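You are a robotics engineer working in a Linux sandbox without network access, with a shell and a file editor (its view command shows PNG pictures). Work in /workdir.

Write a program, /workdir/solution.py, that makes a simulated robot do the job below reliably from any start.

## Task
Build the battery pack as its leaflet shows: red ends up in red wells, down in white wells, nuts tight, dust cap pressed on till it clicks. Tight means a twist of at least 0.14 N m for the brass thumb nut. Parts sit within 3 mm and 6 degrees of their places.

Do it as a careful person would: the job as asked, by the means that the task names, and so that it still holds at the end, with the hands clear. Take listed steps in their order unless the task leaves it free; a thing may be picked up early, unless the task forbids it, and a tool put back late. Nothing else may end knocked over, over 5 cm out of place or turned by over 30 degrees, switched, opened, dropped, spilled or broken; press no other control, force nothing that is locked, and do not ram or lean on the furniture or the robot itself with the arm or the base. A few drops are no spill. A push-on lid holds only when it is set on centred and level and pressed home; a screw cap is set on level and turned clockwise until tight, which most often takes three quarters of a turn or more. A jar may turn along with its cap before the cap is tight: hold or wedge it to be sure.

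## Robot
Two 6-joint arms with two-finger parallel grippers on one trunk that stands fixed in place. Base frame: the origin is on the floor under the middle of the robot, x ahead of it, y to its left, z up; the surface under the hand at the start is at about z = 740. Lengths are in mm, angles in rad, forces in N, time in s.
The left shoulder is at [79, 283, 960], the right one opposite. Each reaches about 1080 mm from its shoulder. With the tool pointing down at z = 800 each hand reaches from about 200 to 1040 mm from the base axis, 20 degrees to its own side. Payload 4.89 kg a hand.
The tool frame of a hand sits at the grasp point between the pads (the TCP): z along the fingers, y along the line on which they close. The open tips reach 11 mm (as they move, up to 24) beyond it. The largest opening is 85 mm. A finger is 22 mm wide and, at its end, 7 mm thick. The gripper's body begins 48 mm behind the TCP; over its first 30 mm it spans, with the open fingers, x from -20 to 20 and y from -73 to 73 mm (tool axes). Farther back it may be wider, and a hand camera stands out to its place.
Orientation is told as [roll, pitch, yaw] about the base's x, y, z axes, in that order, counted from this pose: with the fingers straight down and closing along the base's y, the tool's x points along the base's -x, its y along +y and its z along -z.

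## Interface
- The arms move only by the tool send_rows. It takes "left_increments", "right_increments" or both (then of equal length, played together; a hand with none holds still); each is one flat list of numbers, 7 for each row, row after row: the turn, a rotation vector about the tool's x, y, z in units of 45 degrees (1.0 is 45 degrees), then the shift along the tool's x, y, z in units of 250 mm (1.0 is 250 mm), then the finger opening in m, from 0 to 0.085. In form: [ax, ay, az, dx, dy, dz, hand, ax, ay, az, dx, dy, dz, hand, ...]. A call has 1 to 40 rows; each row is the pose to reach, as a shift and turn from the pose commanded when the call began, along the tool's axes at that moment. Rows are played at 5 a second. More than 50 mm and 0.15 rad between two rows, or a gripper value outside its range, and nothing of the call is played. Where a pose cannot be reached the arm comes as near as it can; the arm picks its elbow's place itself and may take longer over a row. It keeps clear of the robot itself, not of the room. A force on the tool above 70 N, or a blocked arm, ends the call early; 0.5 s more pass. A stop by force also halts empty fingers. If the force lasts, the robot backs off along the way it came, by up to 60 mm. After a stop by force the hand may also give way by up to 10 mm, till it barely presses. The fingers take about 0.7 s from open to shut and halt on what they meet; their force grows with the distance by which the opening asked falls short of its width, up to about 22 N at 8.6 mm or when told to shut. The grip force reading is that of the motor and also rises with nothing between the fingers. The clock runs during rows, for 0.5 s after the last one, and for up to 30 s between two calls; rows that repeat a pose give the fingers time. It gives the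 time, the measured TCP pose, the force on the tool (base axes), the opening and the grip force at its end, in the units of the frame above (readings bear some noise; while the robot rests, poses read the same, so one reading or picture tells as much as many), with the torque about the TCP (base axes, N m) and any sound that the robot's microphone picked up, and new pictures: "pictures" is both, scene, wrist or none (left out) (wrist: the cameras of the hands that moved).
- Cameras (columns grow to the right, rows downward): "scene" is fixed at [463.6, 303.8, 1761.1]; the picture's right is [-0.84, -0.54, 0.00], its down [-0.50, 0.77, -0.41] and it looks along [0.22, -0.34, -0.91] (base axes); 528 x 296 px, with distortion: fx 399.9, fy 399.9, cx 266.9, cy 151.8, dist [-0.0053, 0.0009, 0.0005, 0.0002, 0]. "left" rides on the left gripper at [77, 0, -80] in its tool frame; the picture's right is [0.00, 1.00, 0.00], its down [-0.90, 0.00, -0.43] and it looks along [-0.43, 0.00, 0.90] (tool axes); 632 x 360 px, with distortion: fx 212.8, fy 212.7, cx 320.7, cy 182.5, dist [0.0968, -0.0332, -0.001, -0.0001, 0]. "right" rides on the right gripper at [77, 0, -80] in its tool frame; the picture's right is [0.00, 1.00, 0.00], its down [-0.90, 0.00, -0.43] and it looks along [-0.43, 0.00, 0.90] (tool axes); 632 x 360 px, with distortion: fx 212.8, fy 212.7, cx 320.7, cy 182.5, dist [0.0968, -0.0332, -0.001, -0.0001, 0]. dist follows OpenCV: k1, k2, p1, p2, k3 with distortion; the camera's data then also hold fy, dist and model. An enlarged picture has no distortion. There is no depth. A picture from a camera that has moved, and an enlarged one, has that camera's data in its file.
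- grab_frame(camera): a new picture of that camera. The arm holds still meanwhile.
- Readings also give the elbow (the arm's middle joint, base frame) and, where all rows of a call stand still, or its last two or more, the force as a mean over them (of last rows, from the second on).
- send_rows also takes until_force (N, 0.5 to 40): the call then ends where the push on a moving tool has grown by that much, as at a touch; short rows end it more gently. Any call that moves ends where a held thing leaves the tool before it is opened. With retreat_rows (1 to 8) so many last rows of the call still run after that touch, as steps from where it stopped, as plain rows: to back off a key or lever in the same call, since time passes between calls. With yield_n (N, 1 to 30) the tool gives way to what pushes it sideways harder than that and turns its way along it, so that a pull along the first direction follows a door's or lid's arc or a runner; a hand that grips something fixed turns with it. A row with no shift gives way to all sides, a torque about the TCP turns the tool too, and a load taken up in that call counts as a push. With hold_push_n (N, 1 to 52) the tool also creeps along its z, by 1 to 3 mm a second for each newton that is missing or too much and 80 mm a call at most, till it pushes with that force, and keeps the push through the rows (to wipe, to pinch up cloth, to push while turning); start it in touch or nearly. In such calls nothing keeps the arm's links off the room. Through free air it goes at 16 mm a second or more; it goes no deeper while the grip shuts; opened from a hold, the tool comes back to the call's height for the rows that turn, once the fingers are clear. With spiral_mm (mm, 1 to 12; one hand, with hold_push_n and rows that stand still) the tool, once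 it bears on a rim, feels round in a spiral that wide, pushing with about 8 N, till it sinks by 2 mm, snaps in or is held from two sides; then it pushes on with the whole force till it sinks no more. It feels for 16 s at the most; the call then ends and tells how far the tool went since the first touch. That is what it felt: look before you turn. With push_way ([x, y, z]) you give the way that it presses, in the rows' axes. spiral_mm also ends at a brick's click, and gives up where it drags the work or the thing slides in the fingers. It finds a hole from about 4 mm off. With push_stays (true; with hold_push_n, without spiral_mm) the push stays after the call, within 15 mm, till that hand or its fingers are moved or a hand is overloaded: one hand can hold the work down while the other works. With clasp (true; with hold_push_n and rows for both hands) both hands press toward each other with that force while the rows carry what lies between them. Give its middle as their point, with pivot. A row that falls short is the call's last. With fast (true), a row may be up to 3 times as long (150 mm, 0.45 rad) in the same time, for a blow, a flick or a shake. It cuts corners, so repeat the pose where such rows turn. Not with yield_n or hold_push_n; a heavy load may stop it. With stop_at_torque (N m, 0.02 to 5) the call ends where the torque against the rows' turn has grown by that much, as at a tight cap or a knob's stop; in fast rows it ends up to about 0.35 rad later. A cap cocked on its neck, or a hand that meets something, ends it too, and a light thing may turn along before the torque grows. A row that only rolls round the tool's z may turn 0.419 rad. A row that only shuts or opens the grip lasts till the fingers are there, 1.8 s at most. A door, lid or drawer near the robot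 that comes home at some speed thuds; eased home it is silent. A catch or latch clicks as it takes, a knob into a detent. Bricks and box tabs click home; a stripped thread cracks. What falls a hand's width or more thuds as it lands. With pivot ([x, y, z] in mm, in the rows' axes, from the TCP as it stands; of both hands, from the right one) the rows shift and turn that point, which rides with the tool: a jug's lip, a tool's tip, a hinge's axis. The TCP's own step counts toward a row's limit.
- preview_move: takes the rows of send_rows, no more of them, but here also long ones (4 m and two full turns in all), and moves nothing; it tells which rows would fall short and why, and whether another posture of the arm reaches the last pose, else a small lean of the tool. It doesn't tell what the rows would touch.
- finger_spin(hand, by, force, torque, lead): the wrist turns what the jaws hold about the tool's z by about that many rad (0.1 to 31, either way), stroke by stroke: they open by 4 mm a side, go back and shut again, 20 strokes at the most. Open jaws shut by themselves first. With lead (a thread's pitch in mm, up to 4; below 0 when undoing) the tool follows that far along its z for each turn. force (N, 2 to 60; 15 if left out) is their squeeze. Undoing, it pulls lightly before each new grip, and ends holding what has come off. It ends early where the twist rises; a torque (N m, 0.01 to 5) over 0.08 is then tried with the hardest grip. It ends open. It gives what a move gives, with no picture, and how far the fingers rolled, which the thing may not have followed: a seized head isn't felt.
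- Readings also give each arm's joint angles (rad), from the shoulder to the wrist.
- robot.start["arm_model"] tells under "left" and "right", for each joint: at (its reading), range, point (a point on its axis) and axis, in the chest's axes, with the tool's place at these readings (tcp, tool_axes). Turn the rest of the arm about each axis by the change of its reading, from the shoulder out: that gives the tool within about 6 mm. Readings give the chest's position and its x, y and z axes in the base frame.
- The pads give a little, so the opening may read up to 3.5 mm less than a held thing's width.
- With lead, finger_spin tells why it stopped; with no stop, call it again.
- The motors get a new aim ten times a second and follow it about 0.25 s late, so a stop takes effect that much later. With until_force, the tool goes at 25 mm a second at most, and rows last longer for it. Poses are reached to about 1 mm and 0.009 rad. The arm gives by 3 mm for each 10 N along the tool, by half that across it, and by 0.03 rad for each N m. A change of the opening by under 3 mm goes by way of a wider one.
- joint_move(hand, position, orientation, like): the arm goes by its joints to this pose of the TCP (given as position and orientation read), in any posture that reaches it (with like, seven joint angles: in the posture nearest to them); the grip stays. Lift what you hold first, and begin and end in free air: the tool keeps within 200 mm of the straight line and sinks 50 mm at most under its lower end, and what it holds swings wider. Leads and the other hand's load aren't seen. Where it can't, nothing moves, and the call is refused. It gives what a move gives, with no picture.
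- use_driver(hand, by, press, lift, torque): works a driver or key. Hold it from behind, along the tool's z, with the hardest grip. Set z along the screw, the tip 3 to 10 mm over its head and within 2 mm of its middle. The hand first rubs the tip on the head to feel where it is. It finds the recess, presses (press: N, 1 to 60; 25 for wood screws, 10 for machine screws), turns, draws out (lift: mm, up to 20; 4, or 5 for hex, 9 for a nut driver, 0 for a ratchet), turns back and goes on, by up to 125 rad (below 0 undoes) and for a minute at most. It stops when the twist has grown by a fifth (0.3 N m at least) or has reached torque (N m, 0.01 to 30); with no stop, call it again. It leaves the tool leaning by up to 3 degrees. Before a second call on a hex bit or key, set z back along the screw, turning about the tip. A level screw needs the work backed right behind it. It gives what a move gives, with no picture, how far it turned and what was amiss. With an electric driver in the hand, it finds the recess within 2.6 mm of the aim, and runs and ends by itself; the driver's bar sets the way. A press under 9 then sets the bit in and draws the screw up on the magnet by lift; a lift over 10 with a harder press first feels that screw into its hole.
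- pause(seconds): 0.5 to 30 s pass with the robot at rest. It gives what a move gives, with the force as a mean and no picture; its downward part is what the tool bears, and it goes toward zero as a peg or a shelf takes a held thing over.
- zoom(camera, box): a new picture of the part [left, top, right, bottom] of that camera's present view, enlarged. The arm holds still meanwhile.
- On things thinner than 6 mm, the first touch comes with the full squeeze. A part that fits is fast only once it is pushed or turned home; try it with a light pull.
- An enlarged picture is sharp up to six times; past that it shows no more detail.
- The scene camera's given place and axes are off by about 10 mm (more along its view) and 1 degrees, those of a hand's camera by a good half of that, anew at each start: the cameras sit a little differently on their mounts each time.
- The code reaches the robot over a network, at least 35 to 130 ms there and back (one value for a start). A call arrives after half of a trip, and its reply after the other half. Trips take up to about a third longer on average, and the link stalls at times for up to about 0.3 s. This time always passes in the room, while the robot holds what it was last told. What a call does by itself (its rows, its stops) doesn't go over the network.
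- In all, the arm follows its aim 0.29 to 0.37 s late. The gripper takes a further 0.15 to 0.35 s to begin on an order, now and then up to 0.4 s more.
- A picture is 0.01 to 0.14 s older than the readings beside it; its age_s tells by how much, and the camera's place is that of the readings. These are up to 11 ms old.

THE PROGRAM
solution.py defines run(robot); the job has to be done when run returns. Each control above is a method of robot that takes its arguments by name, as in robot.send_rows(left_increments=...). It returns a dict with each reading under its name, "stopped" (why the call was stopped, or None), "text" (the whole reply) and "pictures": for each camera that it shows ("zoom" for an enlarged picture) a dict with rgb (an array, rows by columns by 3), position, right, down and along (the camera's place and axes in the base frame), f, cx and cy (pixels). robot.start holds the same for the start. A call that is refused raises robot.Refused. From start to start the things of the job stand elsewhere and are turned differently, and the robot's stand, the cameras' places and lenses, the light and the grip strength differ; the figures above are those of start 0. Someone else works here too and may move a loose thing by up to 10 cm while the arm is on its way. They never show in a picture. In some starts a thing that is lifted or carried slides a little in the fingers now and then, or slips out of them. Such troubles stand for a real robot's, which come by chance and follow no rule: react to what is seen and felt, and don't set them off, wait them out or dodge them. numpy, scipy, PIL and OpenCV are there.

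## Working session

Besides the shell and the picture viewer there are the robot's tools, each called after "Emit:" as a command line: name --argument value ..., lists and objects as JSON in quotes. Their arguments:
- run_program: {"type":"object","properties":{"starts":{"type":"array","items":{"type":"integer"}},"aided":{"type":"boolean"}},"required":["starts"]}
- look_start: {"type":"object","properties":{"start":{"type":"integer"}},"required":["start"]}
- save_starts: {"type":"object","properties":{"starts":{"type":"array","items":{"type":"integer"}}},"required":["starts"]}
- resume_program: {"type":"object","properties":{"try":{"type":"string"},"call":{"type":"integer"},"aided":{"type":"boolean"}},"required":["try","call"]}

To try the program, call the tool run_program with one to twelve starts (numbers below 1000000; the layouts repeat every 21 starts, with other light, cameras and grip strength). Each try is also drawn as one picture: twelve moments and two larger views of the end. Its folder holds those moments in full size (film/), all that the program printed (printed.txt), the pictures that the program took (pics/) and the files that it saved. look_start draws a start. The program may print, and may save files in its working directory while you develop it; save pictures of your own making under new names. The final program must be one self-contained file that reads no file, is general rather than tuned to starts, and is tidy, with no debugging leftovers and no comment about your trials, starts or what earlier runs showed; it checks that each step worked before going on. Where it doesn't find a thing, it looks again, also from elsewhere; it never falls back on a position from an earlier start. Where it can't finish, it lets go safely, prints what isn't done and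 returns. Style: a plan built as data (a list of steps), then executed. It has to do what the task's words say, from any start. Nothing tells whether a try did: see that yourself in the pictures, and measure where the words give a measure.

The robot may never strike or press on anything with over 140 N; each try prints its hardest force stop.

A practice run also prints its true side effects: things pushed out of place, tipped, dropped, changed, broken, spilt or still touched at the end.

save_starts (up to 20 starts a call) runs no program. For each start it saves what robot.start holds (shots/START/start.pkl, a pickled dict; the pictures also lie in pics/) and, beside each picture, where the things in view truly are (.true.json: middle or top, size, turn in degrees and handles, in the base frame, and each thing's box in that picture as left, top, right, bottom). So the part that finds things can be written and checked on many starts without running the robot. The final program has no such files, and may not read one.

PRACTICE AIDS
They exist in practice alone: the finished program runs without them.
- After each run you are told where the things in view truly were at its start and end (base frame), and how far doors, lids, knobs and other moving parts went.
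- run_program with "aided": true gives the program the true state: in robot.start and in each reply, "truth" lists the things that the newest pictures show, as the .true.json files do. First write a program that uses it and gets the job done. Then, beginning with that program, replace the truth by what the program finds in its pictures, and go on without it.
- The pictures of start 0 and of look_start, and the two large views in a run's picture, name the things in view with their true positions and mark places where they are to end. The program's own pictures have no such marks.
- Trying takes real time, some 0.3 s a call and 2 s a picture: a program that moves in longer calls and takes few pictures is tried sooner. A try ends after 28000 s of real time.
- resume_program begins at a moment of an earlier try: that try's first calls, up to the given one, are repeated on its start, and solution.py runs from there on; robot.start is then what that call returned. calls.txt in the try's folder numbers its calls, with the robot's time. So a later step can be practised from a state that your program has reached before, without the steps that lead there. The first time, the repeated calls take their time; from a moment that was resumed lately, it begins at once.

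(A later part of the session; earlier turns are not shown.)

```bash
cd /workdir && ls && wc -l src/*.py dev/*.py && ls runs
```

```text
dev
mk.py
mont.py
pics
runs
shots
solution.py
src
src_009
start0
v
   306 src/a_shapes.py
   400 src/b_vision.py
   169 src/c_hands.py
   242 src/d_bench.py
   314 src/e_skills.py
    76 src/f_plan.py
    11 dev/backside.py
    88 dev/explore1.py
    30 dev/g1.py
    41 dev/g2.py
    19 dev/g3.py
    73 dev/geo.py
   107 dev/hook.py
    50 dev/lib.py
    38 dev/nut1.py
    11 dev/probe.py
    26 dev/t1.py
    22 dev/t2.py
    31 dev/t3.py
    14 dev/t4.py
    12 dev/t5.py
    17 dev/t6.py
     8 dev/t7.py
  2105 total
001_start0
003_start0
004_start0
005_start0
006_start0
006_start1
006_start2
006_start3
006_start4
006_start5
006_start6
006_start7
006_start8
006_start9
007_start0
008_start0
008_start4
008_start9
009_start0
009_start1
009_start2
009_start3
010_start0
011_start0
011_start1
011_start2
011_start3
011_start4
011_start5
011_start6
011_start7
011_start8
011_start9
```

```bash
cd /workdir && cat src/a_shapes.py src/b_vision.py
```

```text
"""Builds the battery pack that the leaflet shows.

The hand cameras survey the table and calibrate themselves on the pack case. Every part is then
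found by its colours, measured by fitting its outline to an enlarged picture, measured again in
the fingers, set in its place with a force-guarded move and checked there.
Lengths are in mm, angles in rad, forces in N; poses are 4 x 4 matrices.
"""
import itertools
from dataclasses import dataclass, field, replace
from functools import cached_property, lru_cache

import cv2
import numpy as np
from scipy import fft
from scipy.optimize import least_squares
from scipy.spatial import ConvexHull
from scipy.spatial.transform import Rotation

TABLE = 740.0


class Trouble(Exception):
    """An attempt did not work; the step may be tried again."""


class Dropped(Trouble):
    """A part has slipped out of the fingers."""


# ---------------------------------------------------------------- poses

def pose(position=(0, 0, 0), turn=(0, 0, 0)):
    result = np.eye(4)
    result[:3, :3] = cv2.Rodrigues(np.array(turn, float))[0]
    result[:3, 3] = position
    return result


def shift(x=0.0, y=0.0, z=0.0):
    return pose((x, y, z))


def spin(angle):
    return pose(turn=(0, 0, angle))


def inverse(frame):
    return np.linalg.inv(frame)


def carry(frame, points):
    return np.asarray(points, float) @ frame[:3, :3].T + frame[:3, 3]


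def turn_of(frame):
    return Rotation.from_matrix(frame[:3, :3]).as_rotvec()


def heading(frame):
    return np.arctan2(frame[1, 0], frame[0, 0])


def tilt(frame):
    return np.arccos(np.clip(frame[2, 2], -1, 1))


def wrap(angle, period=2 * np.pi):
    return (angle + period / 2) % period - period / 2


def nearest_turn(frame, like, period):
    """The pose, turned about its own z by whole periods (0: freely) to be most like the other."""
    angle = heading(inverse(frame) @ like)
    return frame @ spin(angle - wrap(angle, period) if period else angle)


def apart(a, b):
    """The level distance between two poses."""
    return np.linalg.norm(a[:2, 3] - b[:2, 3])


DOWN = pose(turn=(0, np.pi, 0))


def tool_pose(position, yaw=0.0, lean=0.0):
    """Fingers down, turned by yaw, their tips leaning away from the hand camera by lean."""
    return shift(*position) @ spin(yaw) @ pose(turn=(0, -lean, 0)) @ DOWN


def yaw_of(tool):
    return np.arctan2(-tool[0, 1], tool[1, 1])


# ---------------------------------------------------------------- shapes

@dataclass(frozen=True)
class Prism:
    """An upright prism on a rounded rectangle. One that is not solid is a hole or a marking."""
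    hx: float
    hy: float
    corner: float
    z0: float
    z1: float
    colour: str = ''
    x: float = 0.0
    y: float = 0.0
    solid: bool = True

    def distance(self, points):
        """The signed distance from the prism's wall, seen from above."""
        dx = np.abs(points[..., 0] - self.x) - self.hx + self.corner
        dy = np.abs(points[..., 1] - self.y) - self.hy + self.corner
        return (np.hypot(np.maximum(dx, 0), np.maximum(dy, 0))
                + np.minimum(np.maximum(dx, dy), 0) - self.corner)

    @cached_property
    def contour(self):
        arcs = []
        for k, (sx, sy) in enumerate([(1, 1), (-1, 1), (-1, -1), (1, -1)]):
            angle = (k + np.linspace(0, 1, 25)) * np.pi / 2
            arcs.append(np.c_[self.x + sx * (self.hx - self.corner) + self.corner * np.cos(angle),
                              self.y + sy * (self.hy - self.corner) + self.corner * np.sin(angle)])
        return np.vstack(arcs + [arcs[0][:1]])

    def outline(self, z, spacing):
        """Evenly spaced points round the prism at height z, and their tangents."""
        run = np.r_[0, np.cumsum(np.linalg.norm(np.diff(self.contour, axis=0), axis=1) + 1e-9)]
        count = max(16, int(run[-1] / spacing))
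        where = (np.arange(count) + 0.5) * run[-1] / count

        def at(s):
            return np.c_[np.interp(s, run, self.contour[:, 0]),
                         np.interp(s, run, self.contour[:, 1]), np.full(count, float(z))]
        tangents = at(where + 0.2) - at(where - 0.2)
        return at(where), tangents / np.linalg.norm(tangents, axis=1)[:, None]

    def flanks(self, eye, spacing):
        """The two upright lines in which the prism's wall ends for an eye at this point."""
        rays = self.contour - eye[:2]
        ahead = np.array([self.x, self.y]) - eye[:2]
        angles = np.arctan2(rays @ [-ahead[1], ahead[0]], rays @ ahead)
        heights = np.arange(self.z0 + spacing, self.z1 - spacing / 2, spacing)
        points = np.array([[*self.contour[k], z] for k in (angles.argmin(), angles.argmax())
                           for z in heights]).reshape(-1, 3)
        return points, np.tile([0.0, 0.0, 1.0], (len(points), 1))

    def hides(self, points, eye, margin):
        """Which of the points lie behind the prism, grown by margin, for an eye at this point."""
        rays = eye - points
        rise = np.where(np.abs(rays[:, 2]) < 1e-6, 1e-6, rays[:, 2])
        ends = np.sort([(self.z0 - margin - points[:, 2]) / rise,
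                        (self.z1 + margin - points[:, 2]) / rise], axis=0).clip(0, 1)
        level = rays[:, :2]
        square = (level ** 2).sum(1) + 1e-9
        nearest = (([self.x, self.y] - points[:, :2]) * level).sum(1) / square
        span = np.hypot(self.hx, self.hy) / np.sqrt(square)
        along = np.clip(nearest + np.linspace(-1, 1, 13)[:, None] * span, *ends)
        inside = self.distance(points[:, :2] + along[..., None] * level) < margin
        return inside.any(0) & (ends[1] > ends[0])


def rod(radius, z0, z1, colour='', x=0.0, y=0.0):
    return Prism(radius, radius, radius, z0, z1, colour, x, y)


def mark(hx, hy, corner, z, colour='', x=0.0, y=0.0):
    return Prism(hx, hy, corner, z, z, colour, x, y, solid=False)


def spot(radius, z, colour='', x=0.0, y=0.0):
    return mark(radius, radius, radius, z, colour, x, y)


@dataclass(frozen=True, eq=False)
class Shape:
    """A part, with its origin in the middle of its foot; later prisms paint over earlier ones."""
    name: str
    prisms: tuple
    levels: tuple = ()          # heights at which its colours are looked for
    period: float = np.pi       # turn after which it looks the same; 0 for a round part
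    spacing: float = 1.0        # between the points of its edges

    @cached_property
    def solids(self):
        return [p for p in self.prisms if p.solid]

    @cached_property
    def height(self):
        return max(p.z1 for p in self.prisms)

    @cached_property
    def radius(self):
        return max(np.linalg.norm(p.contour, axis=1).max() for p in self.prisms)

    def outlines(self, end):
        found = []
        for prism in self.prisms if end == 'z1' else self.solids:
            z = getattr(prism, end)
            points, tangents = prism.outline(z, self.spacing)
            free = np.ones(len(points), bool)
            for other in self.solids:
                if prism.solid and other is not prism and other.z0 <= z <= other.z1:
                    free &= other.distance(points) > -0.05
            found.append((points[free], tangents[free]))
        return found

    @cached_property
    def rims(self):
        return self.outlines('z1')

    @cached_property
    def feet(self):
        return self.outlines('z0')

    def edges(self, eye, feet=False):
        """Points and tangents of the edges that the shape shows to an eye in its own frame."""
        lines = self.rims + (self.feet if feet else [])
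        lines += [p.flanks(eye, self.spacing) for p in self.solids
                  if p.z1 - p.z0 > 10 and p.distance(eye) > 5]
        points, tangents = (np.vstack(column) for column in zip(*lines))
        seen = np.ones(len(points), bool)
        for prism in self.solids:
            seen &= ~prism.hides(points, eye, -0.2)
        return points[seen], tangents[seen]

    def paint(self, points):
        """The colours at these points of its own frame."""
        colours = np.full(points.shape[:-1], '', object)
        for prism in self.prisms:
            level = (points[..., 2] > prism.z0 - 0.01) & (points[..., 2] < prism.z1 + 0.01)
            colours[level & (prism.distance(points) < 0)] = prism.colour
        return colours

    @cached_property
    def skin(self):
        """Points all round the shape's walls."""
        return np.vstack([p.outline(z, 4)[0] for p in self.solids
                          for z in np.linspace(p.z0, p.z1, 2 + int((p.z1 - p.z0) / 20))])

    def middle(self, frame):
        """A level frame in the middle of the shape."""
        return pose(carry(frame, (0, 0, self.height / 2)))

    def beside(self, frame, points):
        """How far these points are from the shape at this pose, seen from above."""
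        sides = ConvexHull(carry(frame, self.skin)[:, :2]).equations.astype(np.float32)
        return (np.float32(points[..., :2]) @ sides[:, :2].T + sides[:, 2]).max(-1)

    def distance(self, points):
        """How far these points of its own frame are from the shape or the space under it."""
        return np.min([np.maximum(p.distance(points), points[..., 2] - p.z1)
                       for p in self.solids], axis=0)


WELLS = [(x, y) for y in (18.0, -18.0) for x in (0.0, 25.0, -25.0)]
STUDS = (48.0, -48.0)
HOLDER_FLOOR, LEAFLET_SLOPE, LEAFLET_TOP = 5.0, 2.2, 285.0
DECK, WELL_FLOOR, SLOT_FLOOR, STUD_TOP = 20.0, 5.0, 5.0, 107.0


def plate(hx, hy, colour):
    """A flat part with an ear for each stud."""
    return (Prism(hx, hy, 8, 0, 8, colour), Prism(58, 11, 9, 0, 8, colour),
            *(spot(3, 8, '', x) for x in STUDS))


CASE = Shape('pack case', (
    Prism(59, 33, 8, 0, DECK, 'dark'), mark(26.55, 4.05, 0.1, DECK, 'dark'),
    *(spot(r, DECK, 'well', x, y) for x, y in WELLS for r in (12.15, 10.8)),
    *(rod(2.47, DECK, STUD_TOP - 2, '', x) for x in STUDS)), (DECK,), spacing=2.0)
CELL_RED_UP = Shape('cell', (rod(10.47, 1, 61, 'purple'), rod(10.47, 61, 69.2, 'red'),
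                             spot(3.85, 70.4)), (25, 50, 69), 0)
CELL_RED_DOWN = Shape('cell', (rod(10.5, 1, 68.7, 'purple'), spot(9.6, 70, 'white')), (25, 50, 70), 0)
BOARD = Shape('monitor board', (Prism(26, 3.5, 0.7, 0, 64, 'green'),), (18, 64), spacing=1.5)
SLEEVE = Shape('sleeve', (rod(6.5, 0, 32, 'white'), spot(2.85, 32)), (10, 22, 32), 0, 0.7)
GRID = Shape('cell grid', (*plate(40, 32.5, 'orange'), mark(27.1, 4.4, 0.1, 8),
                           *(spot(11.5, 8, '', x, y) for x, y in WELLS)), (8,), spacing=2.0)
CONTACTS = Shape('contact board', (*plate(38, 29, 'blue'),
                                   *(mark(5, 23, 0.1, 8, '', x) for x in (-25, 0, 25))),
                 (8,), spacing=1.5)
LID = Shape('lid', (*plate(38, 29, 'dark'), Prism(8, 4.5, 2, 8, 17, 'yellow'),
                    *(spot(1.75, 17, 'yellow', x) for x in (-3.6, 3.6))), (8,), spacing=1.5)
NUT = Shape('thumb nut', (rod(10.9, 0, 12, 'yellow'), spot(2.73, 12)), (12,), 0, 0.8)
CAP = Shape('dust cap', (Prism(11.5, 8, 3, 0, 14, 'red'),), (5, 13), spacing=0.8)


def tip_reach(gap):
    """How far the finger tips stand beyond the TCP at this opening."""
    return np.sqrt(56.8 ** 2 - (gap / 2 - 5.4) ** 2) - 32.3


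@lru_cache
def gripper(gap):
    """The fingers, their links, the body and the camera of a hand, in its tool frame."""
    tip, y = tip_reach(gap), gap / 2
    prisms = [rod(39, -200, -88), Prism(20, 72, 3, -90, tip - 72),
              Prism(10, 21, 1, -125, -83, x=-48)]
    for side in (1, -1):
        prisms += [Prism(11, 3.5, 1, tip - 38, tip, y=side * (y + 3.5)),
                   Prism(7.5, 3.5, 1, tip - 38, tip - 6, y=side * (y + 10)),
                   Prism(14, 10, 1, tip - 48, tip - 37, y=side * (y + 10)),
                   Prism(18, 22, 1, tip - 72, tip - 46, y=side * (0.8 * y + 24))]
    return Shape('hand', tuple(prisms), spacing=7.0)


CAMERA_BODY = Prism(28, 15, 2, -115, -72, x=68)


# ---------------------------------------------------------------- pictures

MAT_TINT = np.array([0.80, 1.0, 0.85], np.float32)


class Camera:
    """What is learnt about a hand camera: the error of its mount and how it sees the green mat."""

    def __init__(self, picture):
        self.focal, self.centre = picture['f'], np.array([picture['cx'], picture['cy']])
        self.size = np.array(picture['rgb'].shape[1::-1])
        self.error = np.eye(4)
        self.mat = MAT_TINT * 140
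        self.offsets = []

    def box_round(self, points):
        """The part of the camera's picture that holds these points of the tool frame."""
        local = carry(inverse(self.mount), points)
        rays = (local[:, :2] / np.maximum(local[:, 2:], 1)).clip(-1.5, 1.5)
        square = (rays ** 2).sum(1, keepdims=True).clip(0, 1.5)
        pixels = self.focal * rays * (1 + 0.097 * square - 0.033 * square ** 2) + self.centre
        low, high = pixels.min(0), pixels.max(0)
        size = self.size * np.clip(((high - low) / self.size).max(), 1 / 6, 1)
        corner = ((low + high - size) / 2).clip(0, self.size - size)
        return [*corner, *(corner + size)]

    def learn_tint(self, views):
        pixels = np.vstack([view.rgb[::4, ::4].reshape(-1, 3) for view in views])
        hue, saturation, value = cv2.cvtColor(pixels[None] / np.float32(255), cv2.COLOR_RGB2HSV)[0].T
        mat = (hue > 70) & (hue < 180) & (saturation > 0.08) & (saturation < 0.45) & (value > 0.2)
        if mat.sum() > 500:
            self.mat = np.median(pixels[mat], axis=0).astype(np.float32)
        for view in views:
            view.__dict__.pop('colours', None)

    @property
    def mount(self):
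        """The camera's pose in the tool frame."""
        first = self.offsets[0]
        rest = [inverse(first) @ offset for offset in self.offsets]
        return first @ pose(np.mean([r[:3, 3] for r in rest], axis=0),
                            np.mean([turn_of(r) for r in rest], axis=0)) @ self.error


def camera_pose(picture):
    axes = np.array([picture['right'], picture['down'], picture['along']], float).T
    return pose(picture['position'], Rotation.from_matrix(axes).as_rotvec())


class View:
    """An enlarged picture of a hand camera, with the fingers that stand in it."""

    def __init__(self, picture, camera, tool, gap):
        self.rgb = np.ascontiguousarray(picture['rgb'])
        self.focal = picture['f']
        self.centre = np.array([picture['cx'], picture['cy']])
        self.told = camera_pose(picture)
        self.camera = camera
        self.fingers = gripper(gap)
        camera.offsets.append(inverse(tool) @ self.told)

    @property
    def frame(self):
        return self.told @ self.camera.error

    @cached_property
    def tool(self):
        return self.frame @ inverse(self.camera.mount)

    def project(self, points, frame=np.eye(4)):
        """The pixels of points that are given in this frame."""
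        local = carry(inverse(self.frame) @ frame, points)
        return self.focal * local[..., :2] / np.maximum(local[..., 2:], 1) + self.centre
< truncated lines 382-418 >
...ish & (sat < 0.2)) | (value < 0.25)),
            'mat': greenish & (sat > 0.11) & (sat < 0.38) & (value > 0.3)}
        masks['floor'] = masks['mat'] | (bluish & (sat > 0.17) & (value > 0.3) & ~masks['blue'])
        masks['well'] = masks['red'] | masks['white']
        return {name: mask.astype(np.uint8) * 255 for name, mask in masks.items()}

    @cached_property
    def open_pixels(self):
        """A mask of where no finger stands in the picture."""
        mask = np.full(self.rgb.shape[:2], 255, np.uint8)
        for prism in self.fingers.solids[3:]:
            corners = [[*xy, z] for xy in prism.contour[::12] for z in (prism.z0, prism.z1)]
            hull = cv2.convexHull(self.project(corners, self.tool).clip(-9e3, 9e3).astype(np.int32))
            cv2.fillConvexPoly(mask, hull, 0)
        return cv2.erode(mask, np.ones((9, 9), np.uint8))

    def share(self, colour, points, frame):
        """How many of these points show this colour, as a share of those in the picture."""
        pixels = self.project(points, frame)
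        u, v = np.round(pixels[self.inside(pixels)]).astype(int).T
        return self.colours[colour][v, u].mean() / 255 if len(u) else 0.0


# ---------------------------------------------------------------- fitting outlines

@dataclass
class Fit:
    pose: np.ndarray
    support: float      # share of the expected edge points at which the pictures show an edge
    count: int          # of expected edge points
    matches: list


def expected_edges(view, shape, frame, others, feet):
    """The edge points that a view should show of a shape, their pixels and their normals there."""
    points, tangents = shape.edges((inverse(frame) @ view.frame)[:3, 3], feet)
    seen = view.unhidden(points, frame, others)
    points, tangents = points[seen], tangents[seen]
    pixels = view.project(points, frame)
    along = view.project(points + 0.1 * tangents, frame) - pixels
    along /= np.linalg.norm(along, axis=1)[:, None] + 1e-9
    return points, pixels, np.c_[along[:, 1], -along[:, 0]]


def nearest_edges(view, pixels, normals, reach):
    """How far along each normal the picture's edge lies, and whether there is one."""
    steps = np.arange(-np.ceil(reach) - 1, np.ceil(reach) + 1.1, 0.5)
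    profile = 0
    for aside in (-1.5, 0, 1.5):
        at = (pixels[:, None] + steps[:, None] * normals[:, None]
              + aside * (normals[:, ::-1] * [1, -1])[:, None]).astype(np.float32)
        profile += cv2.remap(view.smooth, at, None, cv2.INTER_LINEAR,
                             borderMode=cv2.BORDER_REPLICATE) / 3
    slope = np.linalg.norm(profile[:, 2:] - profile[:, :-2], axis=2)
    before, here, after, steps = slope[:, :-2], slope[:, 1:-1], slope[:, 2:], steps[2:-2]
    peaks = here * (here >= before) * (here >= after)
    best = np.argmax(np.sqrt(peaks) * np.exp(-(steps / reach) ** 2), axis=1)
    a, b, c, peak = (values[np.arange(len(best)), best] for values in (before, here, after, peaks))
    offset = steps[best] + 0.25 * np.clip((a - c) / np.minimum(a - 2 * b + c, -1e-9), -2, 2)
    return offset, peak > 0.012


def search(view, shape, frame, spans, others=(), feet=False):
    """The pose near frame at which the shape's edges meet most edges of the picture.

    spans gives (half range, step) for some of the motions along and about the base's x, y and z.
    """
    points, pixels, normals = expected_edges(view, shape, frame, others, feet)
    if len(points) < 12:
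        return frame
    pick = np.linspace(0, len(points) - 1, min(len(points), 220)).astype(int)
    points, normals = points[pick], normals[pick].astype(np.float32)
    scale = view.focal / np.linalg.norm(frame[:3, 3] - view.frame[:3, 3])
    blur = max(0.8, 0.3 * scale * min(step for k, (_, step) in spans.items() if k < 3))
    image = cv2.GaussianBlur(view.smooth, (0, 0), blur)
    du, dv = (cv2.Sobel(image, cv2.CV_32F, *order) * blur / 8 for order in ((1, 0), (0, 1)))
    tensor = np.dstack([(du * du).sum(2), 2 * (du * dv).sum(2), (dv * dv).sum(2)])
    weights = np.c_[normals[:, 0] ** 2, normals[:, 0] * normals[:, 1], normals[:, 1] ** 2]
    axes = [np.linspace(-spans[k][0], spans[k][0], 2 * round(spans[k][0] / spans[k][1]) + 1)
            if k in spans else [0.0] for k in range(6)]
    shifts = np.array(list(itertools.product(*axes[:3])))
    middle = shape.middle(frame)
    best, best_score = frame, -1
    for turn in itertools.product(*axes[3:]):
        turned = middle @ pose(turn=turn) @ inverse(middle) @ frame
        at = view.project(carry(turned, points) + shifts[:, None]).astype(np.float32)
        across = (cv2.remap(tensor, at, None, cv2.INTER_LINEAR) * weights).sum(2).clip(0)
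        scores = (across / (across + 0.02 ** 2)).mean(1)
        if scores.max() > best_score:
            best, best_score = pose(shifts[scores.argmax()]) @ turned, scores.max()
    return best


def refine(views, shape, frame, sigmas, others=(), feet=False, reach=1.2, axes=None):
    """Fits a shape's edges to the views; sigmas tell how freely it moves along and about the axes."""
    sigmas, motion = np.array(sigmas, float), np.zeros(6)
    axes = shape.middle(frame) if axes is None else axes
    start = inverse(axes) @ frame
    matches, count, good = [], 0, 0

    def moved(by):
        return axes @ pose(by[:3], by[3:]) @ start

    def misfit(by):
        return np.concatenate([((view.project(points, moved(by)) - pixels) * normals).sum(1) / scale
                               for view, points, pixels, normals, scale in matches])

    for width in (reach, 0.6 * reach, 0.4, 0.35):
        matches, count = [], 0
        for view in views:
            points, pixels, normals = expected_edges(view, shape, moved(motion), others, feet)
            if len(points):
                scale = view.focal / np.linalg.norm(frame[:3, 3] - view.frame[:3, 3])
                offset, found = nearest_edges(view, pixels, normals, max(2.0, width * scale))
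                pixels = pixels + offset[:, None] * normals
                matches.append((view, points[found], pixels[found], normals[found], scale))
                count += len(points)
        if sum(len(match[1]) for match in matches) < 12:
            return Fit(frame, 0.0, count, [])
        for _ in range(4):
            errors = misfit(motion)
            slopes = np.array([misfit(motion + 0.01 * step) - errors
                               for step in np.diag(sigmas)]).T / 0.01
            weights = 1 / (1 + (3 * errors / width) ** 2) / 0.4 ** 2
            motion -= sigmas * np.linalg.solve(slopes.T * weights @ slopes + np.eye(6),
                                               slopes.T * weights @ errors + motion / sigmas)
        limit = np.concatenate([np.full(len(match[1]), max(0.3, 0.9 / match[4])) for match in matches])
        good = (np.abs(misfit(motion)) < limit).sum()
    return Fit(moved(motion), good / count, count, matches)


def best_of(fits):
    return max(fits, key=lambda fit: fit.support)


FIXED = 1e-4
ON_TABLE = (5, 5, FIXED, FIXED, FIXED, 0.2)
FREE = (10, 10, 10, 0.1, 0.1, 0.2)


def calibrate(views, guesses):
    """Finds the error of a camera's mount from its views of the case, and the case's pose."""
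    camera = views[0].camera
    fits = []
    for view, guess in zip(views, guesses):
        guess = search(view, CASE, guess, {0: (7.5, 1.5), 1: (7.5, 1.5), 2: (16, 4), 5: (0.12, 0.03)})
        fits.append(refine([view], CASE, refine([view], CASE, guess, FREE, reach=2.0).pose, FREE))
    if min(fit.support for fit in fits) < 0.42:
        raise Trouble('the case is not clear in every picture')
    case = guesses[0]
    values = np.r_[camera.error[:3, 3], turn_of(camera.error), case[:2, 3], heading(case)]

    def apply(values):
        camera.error = pose(values[:3], values[3:6])
        return pose((*values[6:8], TABLE), (0, 0, values[8]))

    def misfit(values):
        place = apply(values)
        return np.concatenate([((view.project(points, place) - pixels) * normals).sum(1) / scale
                               for fit in fits for view, points, pixels, normals, scale in fit.matches])

    values = least_squares(misfit, values, x_scale='jac').x
    values = least_squares(misfit, values, x_scale='jac', loss='cauchy', f_scale=0.2).x
    error = np.median(np.abs(misfit(values)))
    case = apply(values)
    for view in views:
        view.__dict__.pop('tool', None)
    if error > 0.25:
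        camera.error = np.eye(4)
        raise Trouble('the pictures of the case do not agree')
    return case


# ---------------------------------------------------------------- searching the table

class Chart:
    """Views laid over a level grid, to find parts by their colours and to tell where it is free."""

    def __init__(self, views, middle, half, step=2.0):
        self.views, self.step = views, step
        self.corner = np.array(middle, float) - half
        self.shape = tuple((np.ones(2) * half * 2 / step).astype(int))
        self.places = self.corner + step * np.moveaxis(np.indices(self.shape), 0, -1)
        self.cache = {}

    def lay(self, view, mask, z):
        """A mask of a view as it falls on the level z over the table; rows run along x."""
        plane = np.array([[0, self.step, self.corner[0]], [self.step, 0, self.corner[1]],
                          [0, 0, TABLE + z], [0, 0, 1]])
        lens = np.array([[view.focal, 0, view.centre[0]], [0, view.focal, view.centre[1]], [0, 0, 1]])
        mapping = lens @ (inverse(view.frame) @ plane)[:3]
        laid = cv2.warpPerspective(mask, mapping, self.shape[::-1],
                                   flags=cv2.INTER_LINEAR | cv2.WARP_INVERSE_MAP)
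        rows, columns = np.ogrid[:self.shape[0], :self.shape[1]]
        ahead = mapping[2, 0] * columns + mapping[2, 1] * rows + mapping[2, 2] > 0
        return laid * ahead / np.float32(255)

    def share(self, colour, z):
        """For each place at this level, the share of the views that show the colour there."""
        if (colour, z) not in self.cache:
            votes = sum(self.lay(view, view.open_pixels & view.colours[colour] if colour
                                 else view.open_pixels, z) for view in self.views)
            self.cache[colour, z] = votes / np.maximum(self.share('', z), 1) if colour else votes
        return self.cache[colour, z]

    def patches(self, colour, z, length):
        """Where the views agree on a colour, without the tape and other lines of this length."""
        share, line = self.share(colour, z), np.ones((int(length / self.step) | 1, 1), np.uint8)
        lines = np.maximum(*(cv2.morphologyEx(share, cv2.MORPH_OPEN, k) for k in (line, line.T)))
        return (share - lines) ** 1.5

    def seen_through(self, colours, z):
        """Where, at this level, some view looks through to one of these colours."""
        found = np.zeros(self.shape, bool)
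        for view in self.views:
            mask = np.bitwise_or.reduce([view.colours[colour] for colour in colours])
            mask = cv2.erode(mask & view.open_pixels, np.ones((3, 3), np.uint8))
            found |= self.lay(view, mask, z) > 0.6
        return found

    def covers(self, places):
        return ((places >= self.corner) & (places <= self.places[-1, -1])).all(-1)

    def taken_from(self, other, values):
        """The values of another chart at this chart's places."""
        index = np.round((self.places - other.corner) / other.step).astype(int)
        return values[tuple(np.moveaxis(index.clip(0, np.array(other.shape) - 1), -1, 0))]

    def opened(self, mask, size):
        """The mask without what is narrower than size."""
        square = np.ones((int(size / self.step) | 1,) * 2, np.uint8)
        return cv2.morphologyEx(mask.astype(np.uint8), cv2.MORPH_OPEN, square) > 0

    def mat(self):
        """Where the green mat lies."""
        green = self.opened(self.share('mat', 0) > 0.5, 40).astype(np.uint8)
        outlines = cv2.findContours(green, cv2.RETR_EXTERNAL, cv2.CHAIN_APPROX_SIMPLE)[0]
        if not outlines:
            raise Trouble('the green mat is not in view')
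        left, top, width, height = cv2.boundingRect(max(outlines, key=cv2.contourArea))
        green[:] = 0
        green[top:top + height, left:left + width] = 1
        return green > 0

    def relief(self):
        """How high things stand at each place, and where the leaning leaflets are."""
        covered = ~self.opened(self.share('floor', 0) > 0.45, 24)
        leaflets = self.opened(covered, 170) & (self.places[..., 0] > 550)
        standing = self.opened(self.share('floor', 0) < 0.4, 28)
        standing |= ~self.seen_through(['floor', 'pale'], 0)
        heights = np.zeros(self.shape)
        for z in range(10, 120, 10):
            heights[standing] = z
            standing &= ~self.seen_through(['floor'] if z < 20 else ['floor', 'pale'], z)
        depth = np.zeros(self.shape[1])
        for row, leaning in zip(heights, leaflets):
            depth = (depth + self.step) * leaning
            row[leaning] = np.minimum(LEAFLET_SLOPE * depth, LEAFLET_TOP)[leaning]
        return heights, leaflets

    def find(self, shape, most, allowed=True, near=None):
        """The places that look most like the shape, best first, as (score, pose)."""
        half = int((shape.radius + 7) / self.step)
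        axis = np.arange(half, -half - 1, -1) * self.step
        grid = np.dstack([*np.meshgrid(axis, axis, indexing='ij'), np.zeros((len(axis),) * 2)])
        up = np.array([0, 0, 1.0])
        size = [fft.next_fast_len(length + 2 * half, True) for length in self.shape]
        layers = {(colour, z): fft.rfft2(self.patches(colour, z, 3 * shape.radius + 45), size)
                  for z in shape.levels for colour in set(shape.paint(grid + z * up).flat) - {''}}
        best, best_yaw = np.full(self.shape, -1.0), np.zeros(self.shape)
        for yaw in np.arange(0, shape.period, min(0.2, 7 / shape.radius)) if shape.period else [0]:
            local = carry(spin(-yaw), grid)
            close, spectrum = shape.distance(local) < 7, 0
            for (colour, z), layer in layers.items():
                own = shape.paint(local + z * up) == colour
                kernel = own / own.sum() - (close & ~own) / (close & ~own).sum()
                spectrum = spectrum + layer * fft.rfft2(np.float32(kernel / len(layers)), size)
            score = fft.irfft2(spectrum, size)[half:, half:][:self.shape[0], :self.shape[1]]
            best_yaw[score > best] = yaw
            best = np.maximum(best, score)
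        if near:
            allowed = allowed & (np.linalg.norm(self.places - near[0][:2, 3], axis=2) < near[1])
        best = np.where(allowed, best, -1)
        found = []
        for _ in range(most):
            at = np.unravel_index(best.argmax(), best.shape)
            found.append((best[at], pose((*self.places[at], TABLE), (0, 0, best_yaw[at]))))
            best[np.linalg.norm(self.places - self.places[at], axis=2) < max(shape.radius, 20)] = -1
        return found
```

```bash
cd /workdir && sed -n 70,120p src/b_vision.py; cat src/c_hands.py
```

```text
        return self.frame @ inverse(self.camera.mount)

    def project(self, points, frame=np.eye(4)):
        """The pixels of points that are given in this frame."""
        local = carry(inverse(self.frame) @ frame, points)
        return self.focal * local[..., :2] / np.maximum(local[..., 2:], 1) + self.centre

    def inside(self, pixels, border=4):
        size = np.array(self.rgb.shape[1::-1])
        return ((pixels > border) & (pixels < size - 1 - border)).all(-1)

    def unhidden(self, points, frame, others=()):
        """Which points of this frame no finger and none of the other (shape, pose) pairs hide."""
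        seen = self.inside(self.project(points, frame))
        for shape, place in [(self.fingers, self.tool), *others]:
            local = carry(inverse(place) @ frame, points)
            eye = (inverse(place) @ self.frame)[:3, 3]
            for prism in shape.solids:
                seen &= ~prism.hides(local, eye, 0.6)
        return seen

    @cached_property
    def smooth(self):
        return cv2.GaussianBlur(np.sqrt(self.rgb / np.float32(255)), (0, 0), 0.8)

    @cached_property
    def colours(self):
        """Masks of the colours that matter, judged against the look of the mat."""
        rgb = cv2.GaussianBlur(self.rgb, (0, 0), 0.6) * (MAT_TINT / self.camera.mat)
        hue, sat, value = cv2.split(cv2.cvtColor(rgb.astype(np.float32), cv2.COLOR_RGB2HSV))
        greenish = (hue > 95) & (hue < 175)
        bluish = (hue > 190) & (hue < 236)
        masks = {
            'red': ((hue > 335) | (hue < 12)) & (sat > 0.25) & (value > 0.35),
            'orange': (hue >= 12) & (hue < 36) & (sat > 0.33) & (value > 0.5),
            'yellow': (hue < 70) & (((hue >= 34) & (sat > 0.33) & (value > 0.3))
                                    | ((hue > 44) & (sat > 0.17) & (value > 1.4))),
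            'green': greenish & (sat > 0.38),
            'blue': bluish & (sat > 0.25) & (sat + value / 2 > 1.03) & (value > 0.6),
            'purple': (hue >= 238) & (hue < 320) & (sat > 0.18),
            'white': (sat < 0.15) & (value > 0.95),
            'pale': (sat < 0.25) & (value > 0.8),
            'dark': (value < 0.9) & ((sat < 0.1) | (~greenish & (sat < 0.2)) | (value < 0.25)),
            'mat': greenish & (sat > 0.11) & (sat < 0.38) & (value > 0.3)}
        masks['floor'] = masks['mat'] | (bluish & (sat > 0.17) & (value > 0.3) & ~masks['blue'])
        masks['well'] = masks['red'] | masks['white']
        return {name: mask.astype(np.uint8) * 255 for name, mask in masks.items()}

    @cached_property
    def open_pixels(self):
        """A mask of where no finger stands in the picture."""


# ---------------------------------------------------------------- moving

class Link:
    """The robot and its latest readings."""

    def __init__(self, robot):
        self.robot = robot
        self.reading = dict(robot.start)

    def do(self, control, **arguments):
        try:
            reply = getattr(self.robot, control)(**arguments)
        except self.robot.Refused as refusal:
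            raise Trouble(f'{control} was refused: {refusal}') from refusal
        self.reading.update(reply)
        return reply


def swing_of(tool):
    """The shortest turn that takes straight down to the direction of the fingers."""
    axis = np.cross([0, 0, -1], tool[:3, 2])
    return axis * np.arctan2(np.linalg.norm(axis), -tool[2, 2]) / (np.linalg.norm(axis) + 1e-12)


class Hand:
    """One arm with its gripper and its camera."""

    OPEN = 85.0

    def __init__(self, link, name):
        self.link, self.name = link, name
        self.side = 1 if name == 'left' else -1
        self.base = np.add(link.reading['chest position'], link.reading['arm_model'][name]['point'][0])
        self.camera = Camera(link.reading['pictures'][name])
        self.rest = tool_pose((450, 440 * self.side, 1060))
        self.aim = self.tool        # the commanded pose, from which rows count
        self.opening = self.OPEN
        self.held = None            # the part in the fingers
        self.grip = np.eye(4)       # its pose in the tool frame

    def read(self, what):
        return np.array(self.link.reading[f'{self.name}_{what}'], float)

    @property
    def tool(self):
        turn = Rotation.from_euler('xyz', self.read('orientation')).as_rotvec()
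        return pose(self.read('position'), turn) @ DOWN

    @property
    def gap(self):
        return float(self.read('finger_gap'))

    @property
    def load(self):
        """The held part and its pose, as a list that may be empty."""
        return [(self.held, self.tool @ self.grip)] if self.held else []

    def bearing(self, tool):
        """The direction of the upright plane in which the arm folds."""
        x, y, _ = carry(tool, (0, 0, -242)) - self.base
        return np.arctan2(y, x) + self.side * np.arcsin(min(1, 134 / np.hypot(x, y)))

    def posture(self, tool):
        """Points along the forearm and wrist for this tool pose, or None if it is out of reach."""
        bearing, along, back = self.bearing(tool), tool[:3, 2], tool[:3, 0]
        across = np.array([np.sin(bearing), -np.cos(bearing), 0])
        axis = np.cross(across, along)
        if np.linalg.norm(axis) < 0.25:
            return None
        axis /= np.linalg.norm(axis)
        wrist = carry(tool, (0, 0, -242))
        joint = wrist - 100 * axis - 134 * self.side * across
        stretch = np.linalg.norm(joint - self.base)
        roll = np.arctan2(np.cross(axis, back) @ along, -axis @ back)
        if not 220 < stretch < 812 or abs(roll) > 2.92:
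            return None
        lift = np.arccos((425 ** 2 + stretch ** 2 - 392 ** 2) / (2 * 425 * stretch))
        elbow = self.base + carry(pose(turn=across * lift), joint - self.base) * 425 / stretch
        return np.array([wrist, wrist - 100 * axis, joint, *np.linspace(joint, elbow, 5)[1:]])

    def reaches(self, *tools):
        return all(self.posture(tool) is not None for tool in tools)

    def within_reach(self, tool):
        """The pose, drawn toward the shoulder as far as it takes to reach it."""
        inward = (self.base - tool[:3, 3]) * [1, 1, 0]
        for share in np.arange(0, 0.5, 0.01):
            if self.reaches(pose(share * inward) @ tool):
                return pose(share * inward) @ tool
        raise Trouble(f'the {self.name} hand cannot take this pose')

    def line(self, start, goal, shares):
        """Poses on the straight way, turning in the sense that the wrist allows."""
        ends = []
        for tool in (start, goal):
            swing, bearing = swing_of(tool), self.bearing(tool)
            yaw = bearing + wrap(yaw_of(pose(turn=-swing) @ tool) - bearing)
            ends.append(np.r_[tool[:3, 3], swing, yaw])
        steps = [ends[0] + share * (ends[1] - ends[0]) for share in shares]
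        return [pose(step[:3], step[3:6]) @ spin(step[6]) @ DOWN for step in steps]

    def play(self, poses, **options):
        """Sends one row for each pose and tells why the call was stopped, if it was."""
        rows = []
        for target in poses:
            step = inverse(self.aim) @ target
            rows += [*turn_of(step) / (np.pi / 4), *step[:3, 3] / 250, self.opening / 1000]
        options[f'{self.name}_increments'] = [float(value) for value in rows]
        stopped = self.link.do('send_rows', pictures='none', **options)['stopped']
        self.follow(poses[-1], stopped)
        if self.held and not self.opening and (self.gap < 3 or 'left the tool' in (stopped or '')):
            note('DROP', self.held.name, (self.tool @ self.grip)[:3, 3], self.gap, stopped)
            name, self.held = self.held.name, None
            raise Dropped(f'the {name} slipped out of the fingers')
        return stopped

    def follow(self, goal, stopped):
        """Keeps track of the commanded pose, which the measured one follows with some play."""
        miss = inverse(goal) @ self.tool
        if stopped:
            self.aim = self.tool
        elif np.linalg.norm(self.read('contact_force')) > 4:
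            self.aim = goal
        elif np.linalg.norm(miss[:3, 3]) > 2.5 or np.linalg.norm(turn_of(miss)) > 0.02:
            self.aim = self.tool
        else:
            self.aim = goal @ pose(0.1 * miss[:3, 3], 0.1 * turn_of(miss))

    def move(self, goal, pace=1.0, opening=None):
        """Goes through free air, easing in and out."""
        if opening is not None:
            self.opening = opening
        probe = self.line(self.aim, goal, np.linspace(0, 1, 9))
        steps = [inverse(a) @ b for a, b in zip(probe, probe[1:])]
        length = 8 * max(max(np.linalg.norm(s[:3, 3]) / 44, np.linalg.norm(turn_of(s)) / 0.135)
                         for s in steps)
        count = int(np.ceil(1.5 * length / pace)) + 1
        if count > 38:
            self.move(probe[4], pace)
            return self.move(goal, pace)
        time = np.arange(1, count + 1) / count
        stopped = self.play(self.line(self.aim, goal, [*time ** 2 * (3 - 2 * time), 1]))
        if stopped:
            raise Trouble(f'the {self.name} hand was stopped: {stopped}')

    def feel(self, goal, force, step=2.0):
        """Goes slowly till the push has grown by force, and tells whether it met something."""
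        count = int(np.clip(np.ceil(np.linalg.norm((goal - self.aim)[:3, 3]) / step), 1, 40))
        shares = np.arange(1, count + 1) / count
        return bool(self.play(self.line(self.aim, goal, shares), until_force=force))

    def push(self):
        """The force on the resting tool."""
        self.link.do('pause', seconds=0.5)
        return self.read('mean force')

    def set_fingers(self, opening):
        self.opening = float(np.clip(opening, 0, self.OPEN))
        self.play([self.aim] * 2)

    def view(self, box):
        picture = self.link.do('zoom', camera=self.name, box=[int(v) for v in box])['pictures']['zoom']
        return View(picture, self.camera, self.tool, round(self.gap))

    def look(self, points):
        """An enlarged picture that holds these points."""
        return self.view(self.camera.box_round(carry(inverse(self.tool), points)))
```

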